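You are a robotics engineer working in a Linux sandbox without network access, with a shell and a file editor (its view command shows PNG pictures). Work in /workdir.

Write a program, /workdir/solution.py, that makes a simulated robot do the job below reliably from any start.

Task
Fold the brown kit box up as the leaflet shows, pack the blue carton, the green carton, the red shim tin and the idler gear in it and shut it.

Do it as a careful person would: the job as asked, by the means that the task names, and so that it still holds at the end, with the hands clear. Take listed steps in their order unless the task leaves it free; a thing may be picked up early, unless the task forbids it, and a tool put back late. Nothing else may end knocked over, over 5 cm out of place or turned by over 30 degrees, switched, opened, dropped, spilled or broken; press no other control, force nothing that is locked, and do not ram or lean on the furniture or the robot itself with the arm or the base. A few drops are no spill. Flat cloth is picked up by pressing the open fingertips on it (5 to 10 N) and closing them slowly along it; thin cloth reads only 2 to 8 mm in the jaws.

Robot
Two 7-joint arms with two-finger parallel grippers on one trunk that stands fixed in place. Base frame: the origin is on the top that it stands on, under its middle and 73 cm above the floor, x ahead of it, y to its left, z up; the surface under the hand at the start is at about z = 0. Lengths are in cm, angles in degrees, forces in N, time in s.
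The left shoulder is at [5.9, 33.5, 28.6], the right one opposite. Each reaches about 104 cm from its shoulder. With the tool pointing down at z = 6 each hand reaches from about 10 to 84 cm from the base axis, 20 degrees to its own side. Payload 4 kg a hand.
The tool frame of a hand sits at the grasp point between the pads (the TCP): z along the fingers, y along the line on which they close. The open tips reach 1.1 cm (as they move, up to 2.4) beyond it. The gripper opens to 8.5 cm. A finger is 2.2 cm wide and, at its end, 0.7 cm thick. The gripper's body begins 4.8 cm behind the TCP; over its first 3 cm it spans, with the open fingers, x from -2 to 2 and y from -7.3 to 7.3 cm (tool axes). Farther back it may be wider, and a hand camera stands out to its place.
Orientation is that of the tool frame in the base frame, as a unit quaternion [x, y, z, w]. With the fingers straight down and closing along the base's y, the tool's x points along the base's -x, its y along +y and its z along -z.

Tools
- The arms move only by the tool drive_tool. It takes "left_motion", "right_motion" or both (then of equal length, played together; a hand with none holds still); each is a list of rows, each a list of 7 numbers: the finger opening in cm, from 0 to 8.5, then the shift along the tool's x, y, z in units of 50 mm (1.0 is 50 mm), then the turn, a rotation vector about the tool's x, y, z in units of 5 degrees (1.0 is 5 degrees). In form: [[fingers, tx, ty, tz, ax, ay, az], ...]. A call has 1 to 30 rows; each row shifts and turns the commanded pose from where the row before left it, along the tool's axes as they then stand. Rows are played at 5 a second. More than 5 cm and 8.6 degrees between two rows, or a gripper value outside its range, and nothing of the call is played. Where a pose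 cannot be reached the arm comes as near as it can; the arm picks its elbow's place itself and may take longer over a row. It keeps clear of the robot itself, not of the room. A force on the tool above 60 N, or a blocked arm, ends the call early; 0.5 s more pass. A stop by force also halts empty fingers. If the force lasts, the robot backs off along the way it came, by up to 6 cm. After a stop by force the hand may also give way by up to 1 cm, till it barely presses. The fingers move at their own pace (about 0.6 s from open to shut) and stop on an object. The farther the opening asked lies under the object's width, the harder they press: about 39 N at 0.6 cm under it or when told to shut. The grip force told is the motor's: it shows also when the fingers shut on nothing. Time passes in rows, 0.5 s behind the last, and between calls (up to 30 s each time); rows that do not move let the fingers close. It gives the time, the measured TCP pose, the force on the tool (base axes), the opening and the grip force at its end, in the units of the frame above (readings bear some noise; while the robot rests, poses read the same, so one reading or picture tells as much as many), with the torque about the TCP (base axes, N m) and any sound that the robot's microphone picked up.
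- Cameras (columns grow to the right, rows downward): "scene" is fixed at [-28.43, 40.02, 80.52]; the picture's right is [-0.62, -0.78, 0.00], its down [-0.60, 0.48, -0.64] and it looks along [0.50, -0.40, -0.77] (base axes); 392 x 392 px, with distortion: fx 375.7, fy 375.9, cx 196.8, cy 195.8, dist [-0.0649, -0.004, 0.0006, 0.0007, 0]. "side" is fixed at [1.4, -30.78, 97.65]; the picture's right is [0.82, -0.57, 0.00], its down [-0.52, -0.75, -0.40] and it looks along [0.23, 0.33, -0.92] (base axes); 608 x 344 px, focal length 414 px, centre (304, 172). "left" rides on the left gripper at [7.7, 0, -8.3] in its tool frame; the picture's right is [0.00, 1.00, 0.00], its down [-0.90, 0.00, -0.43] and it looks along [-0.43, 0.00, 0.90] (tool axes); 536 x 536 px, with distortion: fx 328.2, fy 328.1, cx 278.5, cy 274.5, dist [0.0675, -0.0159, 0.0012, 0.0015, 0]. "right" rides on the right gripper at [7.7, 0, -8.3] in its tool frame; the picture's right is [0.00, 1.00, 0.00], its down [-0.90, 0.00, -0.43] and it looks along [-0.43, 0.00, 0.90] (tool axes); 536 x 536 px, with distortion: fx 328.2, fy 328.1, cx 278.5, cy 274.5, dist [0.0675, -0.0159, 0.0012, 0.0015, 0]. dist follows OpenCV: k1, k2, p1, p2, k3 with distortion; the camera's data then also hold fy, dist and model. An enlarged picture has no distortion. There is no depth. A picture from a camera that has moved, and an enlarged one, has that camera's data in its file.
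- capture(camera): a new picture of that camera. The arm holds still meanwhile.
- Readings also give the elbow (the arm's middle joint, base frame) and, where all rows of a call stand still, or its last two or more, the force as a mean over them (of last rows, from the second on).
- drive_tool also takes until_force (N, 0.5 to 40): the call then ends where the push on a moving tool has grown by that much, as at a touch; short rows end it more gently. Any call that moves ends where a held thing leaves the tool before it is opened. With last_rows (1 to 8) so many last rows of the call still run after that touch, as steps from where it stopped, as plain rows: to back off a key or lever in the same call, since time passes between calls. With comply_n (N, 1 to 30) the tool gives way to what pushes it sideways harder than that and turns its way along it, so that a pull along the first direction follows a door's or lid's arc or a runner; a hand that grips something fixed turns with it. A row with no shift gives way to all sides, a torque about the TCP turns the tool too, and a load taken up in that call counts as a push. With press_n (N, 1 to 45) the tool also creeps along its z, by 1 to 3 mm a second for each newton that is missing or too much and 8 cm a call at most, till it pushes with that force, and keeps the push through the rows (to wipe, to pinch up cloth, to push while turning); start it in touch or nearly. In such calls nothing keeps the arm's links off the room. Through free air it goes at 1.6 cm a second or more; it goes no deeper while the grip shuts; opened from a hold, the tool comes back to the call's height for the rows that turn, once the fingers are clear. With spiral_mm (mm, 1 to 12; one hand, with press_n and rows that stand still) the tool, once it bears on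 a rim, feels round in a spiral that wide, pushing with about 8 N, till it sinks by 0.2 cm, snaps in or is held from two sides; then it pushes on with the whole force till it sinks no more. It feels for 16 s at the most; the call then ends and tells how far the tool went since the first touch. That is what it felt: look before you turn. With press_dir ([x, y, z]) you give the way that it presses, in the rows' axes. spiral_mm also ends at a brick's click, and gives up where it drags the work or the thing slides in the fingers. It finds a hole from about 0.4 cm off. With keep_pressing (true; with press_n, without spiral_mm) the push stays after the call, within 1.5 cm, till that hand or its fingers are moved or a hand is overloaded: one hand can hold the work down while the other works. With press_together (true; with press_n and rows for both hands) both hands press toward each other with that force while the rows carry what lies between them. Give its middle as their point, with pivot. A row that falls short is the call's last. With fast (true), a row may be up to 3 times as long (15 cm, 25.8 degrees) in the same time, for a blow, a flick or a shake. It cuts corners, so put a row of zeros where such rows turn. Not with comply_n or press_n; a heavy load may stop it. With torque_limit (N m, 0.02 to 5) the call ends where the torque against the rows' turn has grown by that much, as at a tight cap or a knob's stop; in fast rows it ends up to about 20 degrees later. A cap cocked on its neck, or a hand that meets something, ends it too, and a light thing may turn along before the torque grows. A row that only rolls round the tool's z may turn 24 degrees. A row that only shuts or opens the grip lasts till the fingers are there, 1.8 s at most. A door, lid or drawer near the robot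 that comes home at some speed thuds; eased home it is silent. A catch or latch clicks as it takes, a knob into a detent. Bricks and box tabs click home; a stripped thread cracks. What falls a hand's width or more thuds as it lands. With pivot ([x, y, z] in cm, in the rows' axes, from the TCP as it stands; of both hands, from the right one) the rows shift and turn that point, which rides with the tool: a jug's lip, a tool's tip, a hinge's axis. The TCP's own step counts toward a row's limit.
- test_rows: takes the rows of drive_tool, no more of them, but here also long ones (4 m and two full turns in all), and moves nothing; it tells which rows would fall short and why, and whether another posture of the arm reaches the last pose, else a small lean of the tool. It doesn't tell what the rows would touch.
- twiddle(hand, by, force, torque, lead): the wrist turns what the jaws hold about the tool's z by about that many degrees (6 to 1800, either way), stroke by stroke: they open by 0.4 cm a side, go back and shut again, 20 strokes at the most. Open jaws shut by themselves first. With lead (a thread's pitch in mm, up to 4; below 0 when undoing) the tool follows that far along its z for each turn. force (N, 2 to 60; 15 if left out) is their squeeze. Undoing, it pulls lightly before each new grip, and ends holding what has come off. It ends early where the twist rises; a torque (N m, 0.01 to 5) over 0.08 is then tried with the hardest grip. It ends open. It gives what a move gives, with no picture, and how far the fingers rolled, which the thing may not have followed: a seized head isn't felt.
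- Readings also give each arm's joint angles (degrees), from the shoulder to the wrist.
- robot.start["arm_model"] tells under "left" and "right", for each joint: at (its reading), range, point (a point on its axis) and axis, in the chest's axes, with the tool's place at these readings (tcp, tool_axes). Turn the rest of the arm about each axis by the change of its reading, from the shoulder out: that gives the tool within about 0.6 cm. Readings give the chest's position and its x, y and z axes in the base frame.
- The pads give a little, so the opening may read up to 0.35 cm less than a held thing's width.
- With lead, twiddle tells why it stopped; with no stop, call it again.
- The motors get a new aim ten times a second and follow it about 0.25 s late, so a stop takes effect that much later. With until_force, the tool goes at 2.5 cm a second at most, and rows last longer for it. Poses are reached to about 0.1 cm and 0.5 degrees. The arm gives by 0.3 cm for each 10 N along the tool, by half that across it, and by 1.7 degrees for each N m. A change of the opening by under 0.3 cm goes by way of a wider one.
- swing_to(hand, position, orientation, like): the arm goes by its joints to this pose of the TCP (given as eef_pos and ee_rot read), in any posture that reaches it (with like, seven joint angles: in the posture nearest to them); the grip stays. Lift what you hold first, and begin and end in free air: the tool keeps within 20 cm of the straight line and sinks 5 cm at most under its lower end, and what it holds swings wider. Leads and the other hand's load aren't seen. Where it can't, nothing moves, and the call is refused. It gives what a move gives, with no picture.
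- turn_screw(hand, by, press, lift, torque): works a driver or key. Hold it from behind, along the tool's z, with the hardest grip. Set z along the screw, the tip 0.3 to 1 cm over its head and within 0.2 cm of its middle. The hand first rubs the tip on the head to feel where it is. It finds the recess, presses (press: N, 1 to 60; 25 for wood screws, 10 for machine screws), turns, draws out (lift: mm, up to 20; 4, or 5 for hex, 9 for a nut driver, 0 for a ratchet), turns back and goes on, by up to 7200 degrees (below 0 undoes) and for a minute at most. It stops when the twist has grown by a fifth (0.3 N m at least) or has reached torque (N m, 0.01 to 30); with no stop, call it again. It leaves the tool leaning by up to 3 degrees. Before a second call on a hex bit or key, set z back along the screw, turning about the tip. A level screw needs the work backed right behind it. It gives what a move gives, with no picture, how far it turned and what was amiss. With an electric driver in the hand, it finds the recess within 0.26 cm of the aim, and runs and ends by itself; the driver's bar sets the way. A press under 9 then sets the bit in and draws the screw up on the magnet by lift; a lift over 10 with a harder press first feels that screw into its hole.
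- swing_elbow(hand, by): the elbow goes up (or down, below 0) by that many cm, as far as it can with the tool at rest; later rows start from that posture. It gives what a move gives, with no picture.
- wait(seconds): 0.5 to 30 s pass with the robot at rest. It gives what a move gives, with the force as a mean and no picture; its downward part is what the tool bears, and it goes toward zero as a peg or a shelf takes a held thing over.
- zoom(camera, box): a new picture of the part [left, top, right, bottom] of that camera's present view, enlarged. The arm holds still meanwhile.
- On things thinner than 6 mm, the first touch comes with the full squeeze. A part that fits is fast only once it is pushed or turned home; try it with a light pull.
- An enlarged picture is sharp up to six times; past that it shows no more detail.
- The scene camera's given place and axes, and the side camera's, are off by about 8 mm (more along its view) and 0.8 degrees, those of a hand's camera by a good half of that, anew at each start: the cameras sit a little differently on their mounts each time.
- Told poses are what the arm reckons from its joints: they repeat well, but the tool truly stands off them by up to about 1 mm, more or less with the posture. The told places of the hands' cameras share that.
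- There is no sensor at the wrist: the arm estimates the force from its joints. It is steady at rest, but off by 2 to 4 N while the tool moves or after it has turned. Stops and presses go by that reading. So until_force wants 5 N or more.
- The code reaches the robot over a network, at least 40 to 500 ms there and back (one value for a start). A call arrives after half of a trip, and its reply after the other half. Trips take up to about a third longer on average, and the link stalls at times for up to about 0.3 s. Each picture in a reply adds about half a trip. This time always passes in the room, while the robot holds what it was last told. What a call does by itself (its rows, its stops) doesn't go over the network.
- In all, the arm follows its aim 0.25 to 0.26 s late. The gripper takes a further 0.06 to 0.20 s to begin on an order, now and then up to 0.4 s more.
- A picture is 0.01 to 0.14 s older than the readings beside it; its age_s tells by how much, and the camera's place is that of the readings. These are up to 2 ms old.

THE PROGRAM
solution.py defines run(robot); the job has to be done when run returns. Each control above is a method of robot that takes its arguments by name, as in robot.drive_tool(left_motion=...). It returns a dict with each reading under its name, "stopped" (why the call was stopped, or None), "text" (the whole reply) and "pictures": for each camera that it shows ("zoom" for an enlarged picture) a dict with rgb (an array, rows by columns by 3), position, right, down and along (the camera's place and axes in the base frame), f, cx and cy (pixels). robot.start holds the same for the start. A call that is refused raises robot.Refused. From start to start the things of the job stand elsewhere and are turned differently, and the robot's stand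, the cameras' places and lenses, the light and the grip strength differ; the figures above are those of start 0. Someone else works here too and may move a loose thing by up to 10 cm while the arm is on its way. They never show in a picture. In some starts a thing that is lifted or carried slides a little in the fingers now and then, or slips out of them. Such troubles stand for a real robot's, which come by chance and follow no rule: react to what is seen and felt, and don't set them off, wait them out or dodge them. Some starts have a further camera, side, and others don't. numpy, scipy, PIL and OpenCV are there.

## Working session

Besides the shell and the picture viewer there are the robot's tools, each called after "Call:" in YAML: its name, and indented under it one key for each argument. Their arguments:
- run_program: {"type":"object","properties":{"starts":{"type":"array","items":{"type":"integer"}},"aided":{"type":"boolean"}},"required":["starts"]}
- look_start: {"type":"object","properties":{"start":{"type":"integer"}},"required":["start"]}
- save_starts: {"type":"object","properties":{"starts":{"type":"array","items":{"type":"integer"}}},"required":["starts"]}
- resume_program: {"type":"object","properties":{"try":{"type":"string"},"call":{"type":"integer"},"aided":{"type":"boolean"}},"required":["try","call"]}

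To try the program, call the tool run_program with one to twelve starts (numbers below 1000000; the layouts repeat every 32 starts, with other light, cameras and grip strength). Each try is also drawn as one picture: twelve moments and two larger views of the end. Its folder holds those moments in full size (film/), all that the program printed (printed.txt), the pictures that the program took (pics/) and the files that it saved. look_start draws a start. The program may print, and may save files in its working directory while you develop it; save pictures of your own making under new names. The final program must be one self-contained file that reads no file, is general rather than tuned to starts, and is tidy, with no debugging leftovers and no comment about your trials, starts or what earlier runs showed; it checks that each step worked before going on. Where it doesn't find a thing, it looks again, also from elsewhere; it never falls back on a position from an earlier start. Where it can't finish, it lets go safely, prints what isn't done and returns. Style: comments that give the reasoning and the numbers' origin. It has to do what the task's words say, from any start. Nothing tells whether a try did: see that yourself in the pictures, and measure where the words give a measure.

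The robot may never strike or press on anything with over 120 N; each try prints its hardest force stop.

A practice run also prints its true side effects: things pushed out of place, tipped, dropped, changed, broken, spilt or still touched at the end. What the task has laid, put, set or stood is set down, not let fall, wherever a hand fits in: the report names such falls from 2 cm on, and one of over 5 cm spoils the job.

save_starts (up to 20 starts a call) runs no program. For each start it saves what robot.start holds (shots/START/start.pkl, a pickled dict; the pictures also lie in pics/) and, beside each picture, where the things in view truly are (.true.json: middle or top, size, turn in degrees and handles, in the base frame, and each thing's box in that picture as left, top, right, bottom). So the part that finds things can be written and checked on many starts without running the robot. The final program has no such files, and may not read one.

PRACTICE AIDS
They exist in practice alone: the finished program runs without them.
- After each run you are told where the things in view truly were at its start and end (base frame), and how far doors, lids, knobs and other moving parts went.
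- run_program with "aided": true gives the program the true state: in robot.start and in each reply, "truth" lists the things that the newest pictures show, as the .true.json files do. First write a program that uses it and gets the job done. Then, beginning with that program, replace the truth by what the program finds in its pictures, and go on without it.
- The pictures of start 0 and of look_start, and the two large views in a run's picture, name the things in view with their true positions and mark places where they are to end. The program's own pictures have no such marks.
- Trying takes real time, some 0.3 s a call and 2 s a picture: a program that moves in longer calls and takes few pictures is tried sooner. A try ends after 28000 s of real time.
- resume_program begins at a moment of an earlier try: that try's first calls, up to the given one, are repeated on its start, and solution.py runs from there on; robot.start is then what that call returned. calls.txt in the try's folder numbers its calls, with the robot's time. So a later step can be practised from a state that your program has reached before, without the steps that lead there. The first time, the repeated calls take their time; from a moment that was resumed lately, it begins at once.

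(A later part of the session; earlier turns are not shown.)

```bash
cd /workdir && cat src/5_run.py
```

```text
# ---------------------------------------------------------------- the job

def resting(s):
    """Where a hand is out of the other one's way."""
    return TABLE.way((46, s * 42, 20), down(), OPEN)


CRUISE = 15.5   # a height for travel, above the open lid


def grasping(part, lean, height):
    """The hand round a part, with the pads' lowest corner this high once they have closed on it."""
    return part.way((0, 0, height + 0.25 + HALF_WIDTH * abs(sin(lean))), down(x=lean), 5)


def narrow_opening(name, part, hold):
    """How far the fingers open round a part in the box: 0.6 cm beyond it on either side."""
    (length, _, _), is_round = PARTS[name]
    askew = 0 if is_round else hold.heading - part.heading
    return min(length * (abs(cos(askew)) + abs(sin(askew))) + 1.2, OPEN)


def midway(part):
    """A place on the way to a part that keeps the hand well ahead of the trunk and the shoulders."""
    return Frame(32, np.clip(part.y, -18, 18), part.heading)


def strokes(box):
    """The places through which the flat blank is slid to FLAT_PLACE.

    A blank that lies the wrong way round is turned about the middle of its length, midway
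    between the trunk and the leaflet, by as much per stroke as the hands can follow.
    """
    swivel = wrap(FLAT_PLACE.heading - box.heading)
    if abs(swivel) <= 45:
        return [FLAT_PLACE]
    pivot, middle = vec(18, 0), -5.5
    headings = np.linspace(box.heading, box.heading + swivel, int(abs(swivel) // 38) + 2)
    if np.linalg.norm(box.world((middle, 0, 0))[:2] - pivot) < 2:
        headings = headings[1:]
    return [Frame(*(pivot - polar(middle, h)), h) for h in headings] + [FLAT_PLACE]


def work_area(box, flat):
    """(frame, X from, X to, half width) rectangles that the box and the fingers will sweep."""
    area = [(FLAT_PLACE, -28, 21, 13.5), (FLAT_PLACE, 0.5, 3.5, 17.2)]
    if flat:
        places = [box] + strokes(box)
        for a, b in zip(places, places[1:]):
            for share in np.linspace(0, 1, 7)[1:]:
                between = a.toward(b, share)
                area += [(between, -22.5, 12.2, 13), (between, -27.4, END_X, WALL_Y)]
    return area


def clearance(area, place):
    gaps = []
    for frame, rear, front, half in area:
        x, y, _ = frame.relative(place)
        gaps.append(np.hypot(max(rear - x, x - front, 0), max(abs(y) - half, 0)))
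    return min(gaps)


class Transfer:
    """One hand, at one lean, takes one part along a route of (place, height)."""

    def __init__(self, arms, eyes, name, s, lean):
        self.arms, self.eyes, self.name, self.s, self.lean = arms, eyes, name, s, lean

    def floor(self, place):
        return CARD * is_inside(self.eyes.box, place)

    def at(self, place, height, gap=None, step=4.5):
        gap = self.arms.aim[self.s].gap if gap is None else gap
        return grasping(place, self.lean, height + self.floor(place))._replace(gap=gap, step=step)

    def move(self, *path, **options):
        self.arms.move({self.s: list(path)}, **options)

    def height(self, place):
        return self.arms.aim[self.s].p[2] - self.at(place, 0).p[2]

    def is_holding(self):
        return self.arms.aim[self.s].gap == 0 and self.arms.gap(self.s) > 1

    def feel_down(self, place, height=0):
        """Sink straight to a height, or until something is met; gives the height that is reached."""
        self.move(self.arms.above(self.s, height - self.height(place))._replace(step=0.45), until_force=9)
        return self.height(place)

    def release(self):
        """Open only a little, as there is no more room in the box."""
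        self.arms.grip(self.s, min(self.arms.gap(self.s) + 1.1, OPEN))

    def look_at(self, place):
        """Measure the part from right above."""
        if self.floor(place):
            self.move(self.at(place, 8))
            self.eyes.look_inside(self.s, {self.name: place})
        else:
            self.move(self.at(place, 5))
            self.eyes.pinpoint(self.s, {self.name: place}, [self.at(place, height, OPEN) for height in (5, CRUISE)])
        if self.name not in self.eyes.parts:
            raise Trouble(f"the {self.name} is not where it should be")
        return self.eyes.parts[self.name]

    def approach(self, source):
        """Look from right above, as the part may have been moved meanwhile; gives the corrected hold."""
        known, seen = self.eyes.parts[self.name], self.look_at(source)
        swivel = 0 if PARTS[self.name][1] else (seen.heading - known.heading + 45) % 90 - 45
        if seen.distance(known) > 1.3 or abs(swivel) > 15:
            raise Trouble(f"the {self.name} has moved")
        hold = seen._replace(heading=known.heading + swivel).place(*known.relative(source))
        self.move(self.at(hold, 5.5, narrow_opening(self.name, known, source) if self.floor(source) else OPEN))
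        return hold

    def is_tipped(self, hold):
        """Shut the fingers just above the height of a lying part: they catch one that stands or leans."""
        opening, height = self.arms.aim[self.s].gap, self.feel_down(hold, 2.2)
        caught = self.arms.grip(self.s) > 1
        self.arms.grip(self.s, opening)
        if height > 2.8 and not caught:
            raise BadHold(f"the fingers do not get round the {self.name}")
        return caught

    def grasp(self, hold, square, tipped):
        """Shut the fingers on the part, as low as they get; gives that height."""
        length, width, thickness = PARTS[self.name][0]
        height = self.feel_down(hold)
        if height > 0.6 and not tipped:
            raise BadHold(f"the fingers do not get round the {self.name}")
        least, most = thickness if tipped else width, length if square else np.hypot(length, width)
        if not least - 0.7 < self.arms.grip(self.s) < most + 0.5:
            raise BadHold(f"the {self.name} is not squarely in the fingers")
        return height

    def take_along(self, route):
        """Carry the part and lower it; gives the height at which it met something."""
        self.move(self.at(*route[0], step=2), *(self.at(*point) for point in route[1:]))
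        height = self.feel_down(route[-1][0]) if self.is_holding() else None
        if not self.is_holding():
            del self.eyes.parts[self.name]
            self.eyes.attitudes[self.name] = ANYHOW
            raise Trouble(f"the {self.name} slipped out")
        return height

    def lay_flat(self, part):
        """Push a part that stands on edge over.  The push rises, or the finger's friction would keep it upright."""
        before, beyond = (part.place(x, 0)._replace(heading=0) for x in (4, -0.5))
        self.move(self.at(before, 6, 0), wait=0.6)
        self.feel_down(before, 1.2)
        self.move(self.at(beyond, 4.3, step=0.5))

    def run(self, route):
        source, target = route[0][0], route[-1][0]
        self.move(self.at(midway(source), CRUISE), self.at(source, CRUISE))
        here = source
        try:
            hold = self.approach(source)
            fallen = self.eyes.may_be_tipped(self.name)
            tipped = fallen and self.is_tipped(hold)
            hanging = self.grasp(hold, self.floor(target) > 0, tipped)
            route = [(place, height + hanging) for place, height in route]
            if self.take_along(route) > 0.8 and self.floor(target):
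                self.take_along(route[::-1])  # it sits so far off in the fingers that it meets a wall or a neighbour
            else:
                here = target
            self.release()
            if fallen and not tipped:
                self.eyes.attitudes[self.name] = LEVEL
            seen = self.look_at(here)
            if tipped:
                self.lay_flat(seen)
                self.look_at(here)
        finally:
            if self.is_holding():
                self.feel_down(here)
                self.release()
            # Back the way it came, which also unwinds the wrist.
            self.move(self.arms.above(self.s, CRUISE - self.height(here)), self.at(midway(here), CRUISE),
                      self.at(midway(here)._replace(heading=0), CRUISE))


class Job:
    # Two rows of two, with room for the fingers between the parts and beside the walls.
    SPOTS = [(x, y) for x in (-3.2, 2.5) for y in (-3.7, 3.7)]

    def __init__(self, robot):
        self.arms = Arms(robot)
        self.eyes = Eyes(self.arms)
        self.creased, self.bad_holds = set(), []

    @property
    def box(self):
        return self.eyes.box

    @property
    def angles(self):
        return self.eyes.angles

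    def let_go(self):
        """Open what holds anything and lift both hands clear of the box."""
        arms = self.arms
        for s in SIDES:
            try:
                if arms.gap(s) > CARD / 2:
                    arms.grip(s, min(arms.gap(s) + 2, OPEN))
                arms.move({s: [arms.above(s, np.clip(25 - arms.aim[s].p[2], 0, 12))]})
            except Trouble as trouble:
                print(f"The {HAND[s]} hand could not rise: {trouble}")

    def achieve(self, what, act, done, creases=(), tries=4):
        """Do a step and look, until it is seen to be done.  A step that moves the box gives its new place."""
        for _ in range(tries):
            if done():
                return
            near = None
            try:
                near = act()
            except Trouble as trouble:
                print(f"Trouble while trying to {what}: {trouble}")
                self.let_go()
            self.eyes.measure(creases, near)
        if not done():
            raise GiveUp(f"could not {what}")

    def is_at(self, place, distance=0.8, angle=3):
        return self.box.distance(place) < distance and abs(wrap(self.box.heading - place.heading)) < angle

    # ---- parts

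    def others(self, name):
        return [part for other, part in self.eyes.parts.items() if other != name]

    def obstacles(self, name):
        """Points along the raised panels' edges and round the other parts."""
        points = [np.linspace(face, np.roll(face, 1, 0), 8).reshape(-1, 3)
                  for _, face in slabs(self.box, self.angles).values()]
        points += [part.world([(*polar(2.6, a), 1.8) for a in range(0, 360, 30)]) for part in self.others(name)]
        points = np.concatenate(points)
        return points[points[:, 2] > 1]

    def holds(self, name, exact):
        """(cost, place) for the fingers on a part; there are more if it need not be set down exactly."""
        part, is_round = self.eyes.parts[name], PARTS[name][1]
        any_way = [part._replace(heading=yaw) for yaw in range(-150, 151, 10)]
        square = any_way if is_round else [part._replace(heading=wrap(part.heading + a)) for a in range(0, 360, 90)]
        holds = [(0, hold) for hold in square]
        if not exact:
            # A carton by two corners; any part so far off that its middle just stays between the pads.
            holds += [(100, hold) for hold in any_way if not is_round]
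            holds += [(cost + 50, hold.place(x, 0)) for cost, hold in holds for x in (-1, 1)]

        def failures(hold):
            return sum(hold.distance(bad) < 1.5 and abs(sin(hold.heading - bad.heading)) < 0.4 for bad in self.bad_holds)

        return [(cost + 300 * failures(hold), hold) for cost, hold in holds]

    def crowding(self, name, hold, lean):
        """By how much, in the box, the fingers' backs would overlap the walls and their tips the other parts."""
        half, slant = narrow_opening(name, self.eyes.parts[name], hold) / 2, WALL * sin(lean) / cos(lean)
        backs = [self.box.relative(hold.place(x + shift, s * (half + 1.7)))  # so thick at the walls' height
                 for x in (-HALF_WIDTH, HALF_WIDTH) for shift in (0, slant) for s in SIDES]
        overlaps = [max(abs(x) - DOUBLE_X + CARD, abs(y) - WALL_Y) for x, y, _ in backs]
        overlaps += [3.5 - hold.place(0, s * (half + PAD)).distance(part) for part in self.others(name) for s in SIDES]
        return max(0, *overlaps)

    def suits(self, s, place, lean):
        """Whether a hand at this place keeps its wrist away from both shoulders and from the trunk."""
        chain, other = self.arms.chain[s], self.arms.chain[-s]
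        wrist = chain.wrist(grasping(place, lean, 0))
        return (25.5 < np.linalg.norm(wrist - chain.shoulder) < 69 and wrist[0] > -12
                and np.linalg.norm((wrist - other.shoulder)[:2]) > 17 and np.linalg.norm(wrist[:2]) > 11)

    def grasps(self, name, targets):
        """Ways to take a part to one of `targets` without brushing anything, the most upright first.

        Near an arm's base only a leaning hand, or the other arm, can reach.  The hand leans
        about its closing line only, so that both pads stay level on the low part.
        """
        packing = any(is_inside(self.box, target) for target in targets)
        holds = self.holds(name, exact=packing)
        obstacles = np.concatenate([self.obstacles(name)] + [self.arms.chain[s].base for s in SIDES])
        options = []
        for s, lean in itertools.product(SIDES, (0, -12, 12, -24, 24, 32)):
            # In the box the hand may lean far only away from the nearer wall.
            usable = [target for target in targets if self.suits(s, target, lean)
                      and (not packing or -24 <= lean * np.sign(self.box.relative(target).x) <= 12)]
            for cost, source in holds:
                if not usable or not self.suits(s, source, lean):
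                    continue
                if is_inside(self.box, source):
                    cost += 200 * self.crowding(name, source, lean)
                elif min(hand_room(grasping(source, lean, z), obstacles) for z in (0, 4, 8, 12)) <= 0.3:
                    continue
                wrist = self.arms.chain[s].wrist(grasping(source, lean, 0))
                cost += abs(lean) + 0.1 * abs(source.heading - bearing(wrist - self.arms.chain[s].shoulder) / 2)
                if s * source.y < 0:
                    cost += 20 + 2 * max(0, 14 - wrist[0])
                options.append((cost + source.distance(usable[0]) / 2, s, source, lean, usable[0]))
        return [option[1:] for option in sorted(options)]

    def route(self, name, source, lean, target):
        """(place, height) for carrying a part, no higher than need be in case it should slip."""
        obstacles, route = self.obstacles(name), []
        for chain in self.arms.chain.values():
            if np.linalg.norm(chain.from_base(source)) < 9.5:
                # So near an arm's base it could catch on it while rising: draw it away first.
                free = Frame(*(source[:2] + polar(3, bearing(chain.from_base(source)))), source.heading)
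                route, source = [(source, 0.5), (free, 0.5)], free
        places = [source, target] if is_inside(self.box, source) else [source, midway(source), target]
        for start, end in zip(places, places[1:]):
            def is_clear(height):
                high = obstacles[obstacles[:, 2] > height - 1.4]
                return not len(high) or all(hand_room(grasping(start.toward(end, share), lean, height), high) > 3
                                            for share in np.linspace(0, 1, 12))

            height = next(filter(is_clear, np.arange(3.5, CRUISE, 1.5)), CRUISE)
            route += [(start, height), (end, height)]
        return route

    def plan(self, name, targets):
        """The hand, the lean and the route of the best grasp that the arm can really follow."""
        for s, source, lean, target in self.grasps(name, targets)[:30]:
            route = self.route(name, source, lean, target)
            descent = [(source, height) for height in (CRUISE, 10, 5, 2.5, 0)]
            pushes = [(target.place(*polar(4.5, a)), 1) for a in range(0, 360, 90) if self.eyes.may_be_tipped(name)]
            path = [(midway(source), CRUISE), *descent, *route, (target, 0), *pushes, (target, CRUISE)]
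            if self.arms.can_reach(s, [grasping(place, lean, height) for place, height in path]):
                return s, lean, route
        raise NoGrasp(f"the {name} is out of reach")

    def transfer(self, name, targets):
        """Pick a part up and set it down at the first of the places that suits."""
        self.arms.park({s: resting(s) for s in SIDES})
        s, lean, route = self.plan(name, targets)
        try:
            Transfer(self.arms, self.eyes, name, s, lean).run(route)
        except BadHold:
            self.bad_holds.append(route[0][0])
            raise
        if not is_inside(self.box, self.eyes.parts[name]) and any(is_inside(self.box, route[i][0]) for i in (0, -1)):
            self.look_into_box()  # it was taken out, or did not fit in: the others may not be where they were

    def look_into_box(self):
        self.arms.park({LEFT: self.box.way((0, 0, CRUISE), down(), OPEN), RIGHT: resting(RIGHT)})
        self.eyes.look_inside(LEFT, {name: part for name, part in self.eyes.parts.items() if is_inside(self.box, part)})

    def set_aside(self, name, area):
        part = self.eyes.parts[name]
        margin = 4 * self.eyes.may_be_tipped(name)  # pushed over, it must not pass the table's edge
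        free = [Frame(x - margin, s * y, 0) for x in (22, 26, 30) for y in range(22, 41, 3) for s in SIDES]
        free = [f for f in free if clearance(area, f) > 4.5 and all(f.distance(p) > 9.5 for p in self.others(name))]
        self.transfer(name, sorted(free, key=Frame(30, part.y, 0).distance))

    def clear_table(self, flat=False):
        """Set aside the parts that lie where the blank or the folding fingers will pass."""
        area = work_area(self.box, flat)
        for name, (size, is_round) in PARTS.items():
            radius = size[0] / 2 if is_round else np.hypot(*size[:2]) / 2
            self.achieve(f"set the {name} aside", lambda: self.set_aside(name, area),
                         lambda: clearance(area, self.eyes.parts[name]) > radius, tries=6)

    def free_spots(self, parts):
        """The spots, in the box's frame, on which none of these parts lies."""
        return [spot for spot in self.SPOTS if all(self.box.place(*spot).distance(part) > 2.5 for part in parts)]

    def is_packed(self, name):
        """Whether a part lies in the box, clear of the flap, of the wings and of the spots still to be filled."""
        part = self.eyes.parts[name]
        corners = self.box.relative(part).world(part_shape(name)[0])
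        rim = along_edges(corners[corners[:, 2] > 0], 4)[:, :2]
        needed = (2.6, 3.4)  # half of the largest part, and of it with the fingers
        blocks = any((abs(rim - spot) < needed).all(1).any() for spot in self.free_spots(self.eyes.parts.values()))
        return (is_inside(self.box, part) and rim[:, 0].max() < TUCK_X and abs(rim[:, 1]).max() < TUCK_Y
                and not blocks and not self.eyes.may_be_tipped(name))

    def unpacked(self):
        """What is still to be packed: first what lies amiss in the box, then what is near an arm's base."""
        def turn_of(name):
            part = self.eyes.parts[name]
            return not is_inside(self.box, part), min(np.linalg.norm(self.arms.chain[s].from_base(part)) for s in SIDES)

        return sorted((name for name in PARTS if not self.is_packed(name)), key=turn_of)

    def pack_next(self):
        """Put one part in, or do what has to come before that."""
        name = self.unpacked()[0]
        if self.box.distance(PACK_PLACE) > 4:  # it has been pushed away
            return carry(self.arms, self.box, PACK_PLACE)
        with suppress(NoGrasp):
            if not self.eyes.may_be_tipped(name):
                return self.transfer(name, [self.box.place(*spot) for spot in self.free_spots(self.others(name))])
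        with suppress(NoGrasp):
            return self.set_aside(name, work_area(self.box, flat=False))
        # Then the open lid hangs over it, so turn that to the other side.
        return carry(self.arms, self.box, PACK_PLACE.place(0, 0, 35 * np.sign(self.eyes.parts[name].y)))

    def pack(self):
        self.move_box(PACK_PLACE)
        self.achieve("pack the parts", self.pack_next, lambda: not self.unpacked(), tries=24)
        self.move_box(SHUT_PLACE)
        # A last look at all four before the lid hides them: they may have slid.
        self.look_into_box()
        self.eyes.measure()
        self.achieve("pack the parts", self.pack_next, lambda: not self.unpacked(), tries=10)

    # ---- box

    def place_blank(self):
        self.clear_table(flat=True)
        self.achieve("slide the blank into place", lambda: drag(self.arms, self.box, strokes(self.box)[0]),
                     lambda: self.is_at(FLAT_PLACE), tries=16)

    def fold_front(self):
        def act():
            wall = self.angles["front"]
            steps.append(roll_front if wall < 25 else catch_front if wall < 75 else lock_front)
            steps[-1](self.arms, self.box)

        def is_locked():
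            """Both tabs have clicked and were pressed home, which rolling alone does not do."""
            return self.arms.clicks >= 2 and self.angles["front"] > 75 and steps[-1] is not roll_front

        steps, self.arms.clicks = [], 0
        self.achieve("fold and lock the front wall", act, is_locked, FRONT, tries=6)

    def move_box(self, goal):
        self.achieve("move the box", lambda: carry(self.arms, self.box, goal), lambda: self.is_at(goal, 1.2, 5))

    def fold_lid(self):
        arms = self.arms

        def act():
            raise_lid(arms, self.box, self.angles)
            box = self.eyes.box = LID_PLACE
            for s in SIDES:
                if ("wing", s) not in self.creased:
                    fold_wing(arms, box, s)
                    self.creased.add(("wing", s))
                if s == LEFT:
                    hand_over(arms, box)
            fold_flap(arms, box)
            self.creased.add("flap")
            return SHUT_PLACE

        # Wings and flap hardly show in the outline; the finger gaps have told that they were bent.
        self.achieve("fold the lid's wings and flap", act, lambda: len(self.creased) == 3, LID_PARTS)

    def fold(self):
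        arms = self.arms
        self.eyes.survey()
        self.place_blank()
        for s in SIDES:
            self.clear_table()
            self.achieve("raise a side", lambda: raise_side(arms, self.box, s),
                         lambda: self.angles["side", s] > 65, [("side", s)])
        for s in SIDES:
            self.achieve("fold a front ear", lambda: fold_ear(arms, self.box, s, 1),
                         lambda: self.angles["front ear", s] > 60, [("front ear", s), ("side", s)])
        self.fold_front()
        self.move_box(LID_PLACE)
        for s in SIDES:
            self.achieve("fold a back ear", lambda: fold_ear(arms, self.box, s, -1),
                         lambda: self.angles["back ear", s] > 70, [("back ear", s)])
        self.fold_lid()

    def shut(self):
        def act():
            if lid_slope(self.angles) > 70:  # else the lid is in the way of the carrying hand
                self.move_box(SHUT_PLACE)
            shut_lid(self.arms, self.box, self.angles)

        self.achieve("shut the lid", act, lambda: lid_slope(self.angles) < 5, ["lid", "back"], tries=5)


def run(robot):
    job = Job(robot)
    to_do = [("folding the box", job.fold), ("packing the parts", job.pack), ("shutting the lid", job.shut)]
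    try:
        while to_do:
            to_do[0][1]()
            to_do.pop(0)
        print("The box is folded, packed and shut.")
    except (GiveUp, Trouble) as reason:
        job.let_go()
        print(f"Stopped: {reason}. Not done: {', '.join(what for what, _ in to_do)}.")
        for name in PARTS:
            if name not in job.eyes.parts or not job.is_packed(name):
                print(f"The {name} is not packed.")
```

```bash
cd /workdir && cat src/1_base.py src/2_model.py
```

```text
"""Fold the brown kit box from its flat blank, pack four parts in it and shut it.

The leaflet's order is kept: sides up, front ears in, front wall up and its inner wall
rolled into the slots, back ears in, back wall and lid up, wings and flap in; then the parts
go in and the lid is tucked shut.  Mostly one hand holds the box while the other folds.

Creased card springs back to a little over half of the angle it was bent to, so each panel
that has to stand by itself is bent far past a right angle.  Only the lid's flap is left
springy: its push against the front wall is what keeps the lid shut.

Between steps both hand cameras look at the box, and a hinged model of it is fitted to its
outline.  That gives the place for the next step and shows whether the last one worked.

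Units are cm, degrees, N and s.  The box frame has its origin under the middle of the
bottom, X toward the front wall, Y to the left.  A side s is +1 (left) or -1 (right).
"""
import itertools
import re
from collections import namedtuple
from contextlib import suppress
from functools import lru_cache

import cv2
import numpy as np
from scipy import ndimage
from scipy.optimize import least_squares
from scipy.spatial.transform import Rotation

LEFT, RIGHT = 1, -1
SIDES = (LEFT, RIGHT)
HAND = {LEFT: "left", RIGHT: "right"}


class Trouble(Exception):
    """A step did not go as planned; it may be tried again."""


class OutOfReach(Trouble):
    """An arm cannot get where it should."""


class NoGrasp(Trouble):
    """No hand can take a part the way that was asked."""


class BadHold(Trouble):
    """The fingers could not take a part where they tried."""


class GiveUp(Exception):
    """The job cannot be finished."""


# ---------------------------------------------------------------- geometry

def vec(*values):
    return np.array(values, float)


def sin(degrees):
    return np.sin(np.radians(degrees))


def cos(degrees):
    return np.cos(np.radians(degrees))


def polar(radius, degrees):
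    return radius * vec(cos(degrees), sin(degrees))


def bearing(v):
    return np.degrees(np.arctan2(v[1], v[0]))


def wrap(degrees):
    return (degrees + 180) % 360 - 180


def turn(axis, degrees):
    """Rotation matrix about the axis 'x', 'y' or 'z'."""
    i, j = {"x": (1, 2), "y": (2, 0), "z": (0, 1)}[axis]
    R = np.eye(3)
    R[i, i] = R[j, j] = cos(degrees)
    R[i, j], R[j, i] = -sin(degrees), sin(degrees)
    return R


def down(yaw=0, x=0, y=0):
    """Fingers down, the camera toward `yaw`, the wrist leaning toward +X and +Y by x and y."""
    return turn("x", -y) @ turn("y", x) @ turn("z", yaw) @ np.diag([1.0, -1.0, -1.0])


# The fingertips, from the gripper's data and from touching the table with them.
OPEN = 8.5
PAD = 0.65          # a pad's thickness, so half that of the shut fingers
HALF_WIDTH = 1.1    # half a finger's width


def tip_reach(gap):
    """How far the tips stand beyond the TCP: they swing forward as they close."""
    return np.interp(gap, [1, 3, 4, 5, 6, 7, 8, 8.5], [2.39, 2.33, 2.22, 2.07, 1.87, 1.61, 1.29, 1.1])


def hand_room(way, points):
    """The least distance of the points from the open fingers, their links, and the body with its camera."""
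    low = np.array([(-1.1, -5.3, -1.5), (-2, -7.3, -8), (-5.4, -4, -30)])
    high = np.array([(1.1, 5.3, 2.1), (2, 7.3, -1.5), (10, 4, -6.3)])
    local = ((points - way.p) @ way.R)[:, None]
    return np.linalg.norm(local - np.clip(local, low, high), axis=2).min()


# A waypoint: TCP, tool axes, finger opening, and the longest row on the way there.
Way = namedtuple("Way", "p R gap step", defaults=(4.5,))


class Frame(namedtuple("Frame", "x y heading")):
    """A place and a heading on the table."""

    def world(self, points):
        return np.asarray(points, float) @ turn("z", self.heading).T + (self.x, self.y, 0)

    def place(self, x, y, heading=0):
        """The frame that lies at this place and heading in this one."""
        return Frame(*self.world((x, y, 0))[:2], self.heading + heading)

    def relative(self, other):
        """Another frame as seen from this one."""
        x, y, _ = vec(other.x - self.x, other.y - self.y, 0) @ turn("z", self.heading)
        return Frame(x, y, wrap(other.heading - self.heading))

    def distance(self, other):
        return np.hypot(other.x - self.x, other.y - self.y)

    def toward(self, other, share):
        """The frame that lies this share of the way to another."""
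        return Frame(*(self + share * vec(other.x - self.x, other.y - self.y, wrap(other.heading - self.heading))))

    def way(self, point, R, gap=0.0, step=4.5, at=(0, 0)):
        """The waypoint that brings the fingertips' spot `at` (tool x, y) to `point`."""
        R = turn("z", self.heading) @ R
        return Way(self.world(point) - R @ vec(*at, tip_reach(gap)), R, gap, step)


TABLE = Frame(0, 0, 0)


# ---------------------------------------------------------------- arms

class Chain:
    """One arm's kinematics, from the model that the robot gives of itself."""

    def __init__(self, start, hand):
        model, chest = start["arm_model"][hand], vec(*start["chest position"])
        self.at = vec(*model["at"])
        self.points = np.array(model["point"]) + chest
        self.axes = np.array(model["axis"], float)
        self.axes /= np.linalg.norm(self.axes, axis=1, keepdims=True)
        self.tcp, self.tool = vec(*model["tcp"]) + chest, np.array(model["tool_axes"]).T
        self.shoulder = self.points[1]
        self.hand_length = np.linalg.norm(self.points[5] - self.tcp)
        # Points 0.5 cm off the arm's base, a column of radius 4.6 that ends just above the shoulder.
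        self.base = np.array([(*(self.points[0, :2] + polar(5.1, a)), z)
                              for a in range(0, 360, 20) for z in np.arange(0, self.shoulder[2] + 4, 1.5)])

    def from_base(self, place):
        return place[:2] - self.points[0, :2]

    def wrist(self, way):
        return way.p - self.hand_length * way.R[:, 2]

    def span(self, way):
        """From shoulder to wrist; the elbow's range keeps it between 24.5 and 71."""
        return np.linalg.norm(self.wrist(way) - self.shoulder)

    def forward(self, joints):
        """TCP, tool axes, and each joint's point and axis at these joint angles."""
        R, shift, points, axes = np.eye(3), np.zeros(3), [], []
        turns = Rotation.from_rotvec(self.axes * np.radians(joints - self.at)[:, None]).as_matrix()
        for point, axis, Q in zip(self.points, self.axes, turns):
            points.append(R @ point + shift)
            axes.append(R @ axis)
            shift, R = R @ (point - Q @ point) + shift, R @ Q
        return R @ self.tcp + shift, R @ self.tool, np.array(points), np.array(axes)

    def posture(self, way):
        """Joint angles for a waypoint with the elbow straight up (third joint at zero)."""
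        joints = vec(-bearing(self.wrist(way) - self.shoulder), 25, 0, 100, 0, 55, 0)
        for _ in range(60):
            p, R, points, axes = self.forward(joints)
            error = np.r_[(way.p - p) / self.hand_length,
                          Rotation.from_matrix(way.R @ R.T).as_rotvec(), -np.radians(joints[2])]
            J = np.r_[np.cross(axes, p - points).T / self.hand_length, axes.T, np.eye(7)[2:3]]
            change = np.linalg.solve(J.T @ J + 1e-4 * np.eye(7), J.T @ error)
            largest = np.abs(change).max()
            if largest < 1e-3:
                break
            joints += np.degrees(change) * min(1, 0.4 / largest)
        return wrap(joints)


class Arms:
    """Drives the hands through absolute waypoints, keeping track of their commanded poses."""

    def __init__(self, robot):
        self.robot, self.reading, self.clicks = robot, robot.start, 0
        self.chain = {s: Chain(robot.start, HAND[s]) for s in SIDES}
        self.aim = {s: Way(*self.pose(s), min(self.gap(s), OPEN)) for s in SIDES}

    def pose(self, s):
        return (vec(*self.reading[HAND[s] + "_eef_pos"]),
                Rotation.from_quat(self.reading[HAND[s] + "_ee_rot"]).as_matrix())

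    def gap(self, s):
        return self.reading[HAND[s] + "_finger_gap"]

    def sync(self):
        """Take the measured poses for the commanded ones: true in free air and after a stop."""
        self.aim = {s: Way(*self.pose(s), self.aim[s].gap) for s in SIDES}

    def call(self, control, **arguments):
        try:
            reply = getattr(self.robot, control)(**arguments)
        except self.robot.Refused as refusal:
            raise Trouble(f"{control} was refused: {refusal}") from None
        if "left_eef_pos" in reply:
            self.reading = reply
        self.clicks += str(reply.get("heard", "")).count("click")
        return reply

    @staticmethod
    def rows(start, end, count):
        """`count` equal rows for a straight move between two waypoints."""
        twist = Rotation.from_matrix(start.R.T @ end.R).as_rotvec() / count
        rows = []
        for i in range(count):
            R = start.R @ Rotation.from_rotvec(twist * i).as_matrix()
            gap = np.clip(start.gap + (end.gap - start.gap) * (i + 1) / count, 0, OPEN)
            rows.append(np.r_[gap, R.T @ (end.p - start.p) / count / 5, np.degrees(twist) / 5].tolist())
        return rows

    @staticmethod
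    def row_count(start, end):
        angle = np.degrees(Rotation.from_matrix(start.R.T @ end.R).magnitude())
        return int(np.ceil(max(np.linalg.norm(end.p - start.p) / end.step, angle / 8.4, 1) - 1e-6))

    def move(self, paths, wait=0.0, **options):
        """Play {side: waypoints}, the hands reaching their n-th together; gives False if a touch ended it."""
        rows, stage, aim = {s: [] for s in paths}, [], dict(self.aim)
        for i in range(max(map(len, paths.values())) + round(wait * 5)):
            goal = {s: path[min(i, len(path) - 1)] for s, path in paths.items()}
            count = max(self.row_count(aim[s], goal[s]) for s in paths)
            for s in paths:
                rows[s] += self.rows(aim[s], goal[s], count)
            stage += [i] * count
            aim.update(goal)
        for first in range(0, len(stage), 30):
            motions = {HAND[s] + "_motion": rows[s][first:first + 30] for s in paths}
            reply = self.call("drive_tool", **motions, **options)
            why = reply["stopped"] or ("out of reach" in reply["text"] and "a pose is out of reach")
            if not why:
                continue
            told = re.search(r"row (\d+)", reply["stopped"] or reply["text"])
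            row = min(first + (int(told[1]) if told else 30), len(stage)) - 1
            for s in paths:
                self.aim[s] = self.aim[s]._replace(gap=rows[s][row][0])
            self.sync()
            if "left the tool" in why:
                # Card that yields between the fingers also ends a call this way, so go on:
                # the finger gap tells the caller whether something is really lost.
                rest = {s: path[min(stage[row], len(path) - 1):] for s, path in paths.items()}
                return self.move(rest, wait, **options)
            if "as was asked" in why:
                return False
            raise Trouble(why) if reply["stopped"] else OutOfReach(why)
        self.aim = aim
        return True

    def grip(self, s, gap=0.0):
        """Open or shut one hand where it stands; gives the opening that it reaches."""
        self.move({s: [self.aim[s]._replace(gap=gap)]}, wait=0.2)
        return self.gap(s)

    def above(self, s, height):
        """The waypoint straight above a hand's commanded pose."""
        return self.aim[s]._replace(p=self.aim[s].p + (0, 0, height), step=4.5)

    def can_reach(self, s, path):
        rows = [self.rows(a, b, 1)[0] for a, b in zip([self.aim[s]] + path, path)]
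        return "fall short" not in self.call("test_rows", **{HAND[s] + "_motion": rows})["text"]

    def swing(self, s, way):
        self.call("swing_to", hand=HAND[s], position=way.p.tolist(),
                  orientation=Rotation.from_matrix(way.R).as_quat().tolist(),
                  like=self.chain[s].posture(way).tolist())
        self.sync()

    def park(self, ways):
        """Move to rest in free air.  Elbows wander during rows, so set them upright again."""
        with suppress(OutOfReach):  # a wrist that is wound up to its stop is unwound by the swing
            self.move({s: [way] for s, way in ways.items()}, wait=0.2)
        for s, way in ways.items():
            drift = self.chain[s].posture(way) - self.reading[HAND[s] + "_joint angles"]
            if np.abs(drift).max() > 20 or np.linalg.norm(self.aim[s].p - way.p) > 1:
                self.swing(s, way)


# ---------------------------------------------------------------- the box and the parts

# Creases and panel widths, measured on rectified pictures of the flat blank.
CARD = 0.3
WALL_X, WALL_Y, WALL = 6.9, 9.15, 4.3   # the bottom's half length and width, a wall's height
EAR_X = 6.6                             # the ears' creases
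TOP_X, INNER_X, END_X = 11.25, 11.9, 16.2   # the front wall's two top creases and its cut end
LID, FLAP = 12.8, 3.4                   # lengths of the lid and of its flap
WING_Y = 8.7                            # the wings' creases
DOUBLE_X = 6.6                          # middle of the finished, three-ply front wall
TUCK_X, TUCK_Y = 5.7, 8.0               # flap and wings come down between here and the walls


def mirrored(*half):
    return [*half, *((x, -y) for x, y in reversed(half))]


# Each panel: its parent, its crease's distance from the middle, the bearing in which it
# lies beyond that crease, and its outline on the flat blank.
PANELS = {
    "bottom": (None, 0, 0, mirrored((WALL_X, WALL_Y), (-WALL_X, WALL_Y))),
    "front": ("bottom", WALL_X, 0, mirrored((TOP_X, 9.25), (WALL_X, 9.25))),
    "top": ("front", TOP_X, 0, mirrored((INNER_X, 8.95), (TOP_X, 8.95))),
    "inner": ("top", INNER_X, 0, mirrored((END_X, 8.65), (INNER_X, 8.95))),
    "back": ("bottom", WALL_X, 180, mirrored((-WALL_X, 9.2), (-11.2, 9.2))),
    "lid": ("back", 11.2, 180, mirrored((-11.2, 8.75), (-24, 8.75))),
    "flap": ("lid", 24, 180, mirrored((-24, 8.4), (-26.2, 8.3), (-27.4, 7.4))),
}
for side in SIDES:
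    PANELS.update({(name, side): (*hinge, [(x, side * y) for x, y in outline]) for name, *hinge, outline in (
        ("side", "bottom", WALL_Y, side * 90, [(6.65, WALL_Y), (6.65, 13.45), (-6.65, 13.45), (-6.65, WALL_Y)]),
        ("front ear", ("side", side), EAR_X, 0, [(6.6, 9.5), (12.2, 9.5), (12.2, 12.3), (10.2, 13.3), (6.6, 13.3)]),
        ("back ear", ("side", side), EAR_X, 180, [(-6.6, 9.5), (-11.7, 9.5), (-11.7, 12.3), (-9.7, 13.3), (-6.6, 13.3)]),
        ("wing", "lid", WING_Y, side * 90, [(-11.9, WING_Y), (-13.4, 11), (-15.8, 12.15), (-22.1, 12.15), (-23.4, WING_Y)]),
    )})

FRONT = ["front", "top", "inner"]
EARS = {(ear, side) for ear in ("front ear", "back ear") for side in SIDES}
LID_PARTS = ["back", "lid", "flap", ("wing", LEFT), ("wing", RIGHT)]

# The shapes in which the card comes to rest when a crease has been worked on.
SHAPES = {
    "front": [dict(zip(FRONT + [("side", LEFT), ("side", RIGHT)], angles))
              for angles in ((0, 30, 40), (51, 56, 48), (90, 80, 99, 90, 90))],
    "back": [dict(zip(LID_PARTS, angles)) for angles in ((38, 5), (38, 5, 45, 96, 96))],
    "lid": [dict(zip(LID_PARTS, angles)) for angles in ((40, 47, 50, 96, 96), (87, 80, 90, 95, 95), (87, 94, 85, 95, 95))],
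}
for side in SIDES:
    SHAPES["side", side] = [{("side", side): 87, ("front ear", side): -35, ("back ear", side): -35}]
SHAPES.update({ear: [{ear: 88}] for ear in EARS})


def slabs(box, angles):
    """Each panel's corners on the table, as [outer face, inner face], for the creases' angles."""
    placed, corners = {None: (turn("z", box.heading), vec(box.x, box.y, CARD / 2))}, {}
    for name, (parent, distance, toward, outline) in PANELS.items():
        R, shift = placed[parent]
        fold = turn("z", toward) @ turn("y", -angles.get(name, 0)) @ turn("z", -toward)
        crease = vec(*polar(distance, toward), 0)
        R, shift = placed[name] = R @ fold, shift + R @ (crease - fold @ crease)
        corners[name] = np.array([[(x, y, z) for x, y in outline] for z in (-CARD / 2, CARD / 2)]) @ R.T + shift
    return corners


def is_inside(box, place):
    x, y, _ = box.relative(place)
    return abs(x) < WALL_X and abs(y) < WALL_Y


def lid_slope(angles):
    """By how much the lid stands open."""
    return 180 - angles["back"] - angles["lid"]


GEAR = "idler gear"
# Size (length, width, height) and whether the part is round.
PARTS = {
    "blue carton": ((5.0, 5.0, 2.0), False),
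    "green carton": ((5.2, 4.4, 1.8), False),
    "red shim tin": ((4.8, 4.8, 1.8), True),
    GEAR: ((4.2, 4.2, 1.7), True),
}

# The attitudes in which a part may rest: the tilt of its top toward X, and its turn about its own axis.
RIGHT_WAY_UP = [(0, 0)]
LEVEL = RIGHT_WAY_UP + [(180, 0)]
ANYHOW = LEVEL + list(itertools.product((30, 60, 90, 135), (0, 90, 180, 270)))


@lru_cache(maxsize=None)
def part_shape(name, tilt=0, spin=0):
    """The corners of a part and those of its label, in its own frame.

    A carton's white label is its top, but for a band of 42 per cent along one long side.
    The lying gear cannot be told from its shadow, which widens its foot by a fifth.
    """
    (length, width, height), is_round = PARTS[name]
    outline = np.array([polar(length / 2, a) for a in range(0, 360, 24)] if is_round
                       else list(itertools.product((-length / 2, length / 2), (-width / 2, width / 2))))
    foot = outline * (1.2 if name == GEAR and not tilt else 1)
    label = [] if is_round else itertools.product((-length / 2, length / 2), (-width / 2, 0.08 * width))
    points = np.array([(*p, -height / 2) for p in foot] + [(*p, height / 2) for p in (*outline, *label)])
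    points = points @ (turn("y", tilt) @ turn("z", spin)).T
    return np.split(points - (0, 0, points[:, 2].min()), [2 * len(outline)])


# Where the box is worked on.  The trunk's bracket ends at x = 7; the table may end at
# x = 35, or the leaflet rise from x = 43; and a wrist cannot come within 25 cm of its shoulder.
FLAT_PLACE = Frame(22.5, 0, 0)      # a hand still fits beyond the flat front end
LID_PLACE = Frame(31.5, 0, 0)       # the hands reach the back ears and the upright lid
PACK_PLACE = Frame(30.5, 0, 0)      # the open lid hangs over none of the parts
SHUT_PLACE = Frame(30.5, -1.5, 20)  # turned, so that hands pass both the leaflet and the trunk
```

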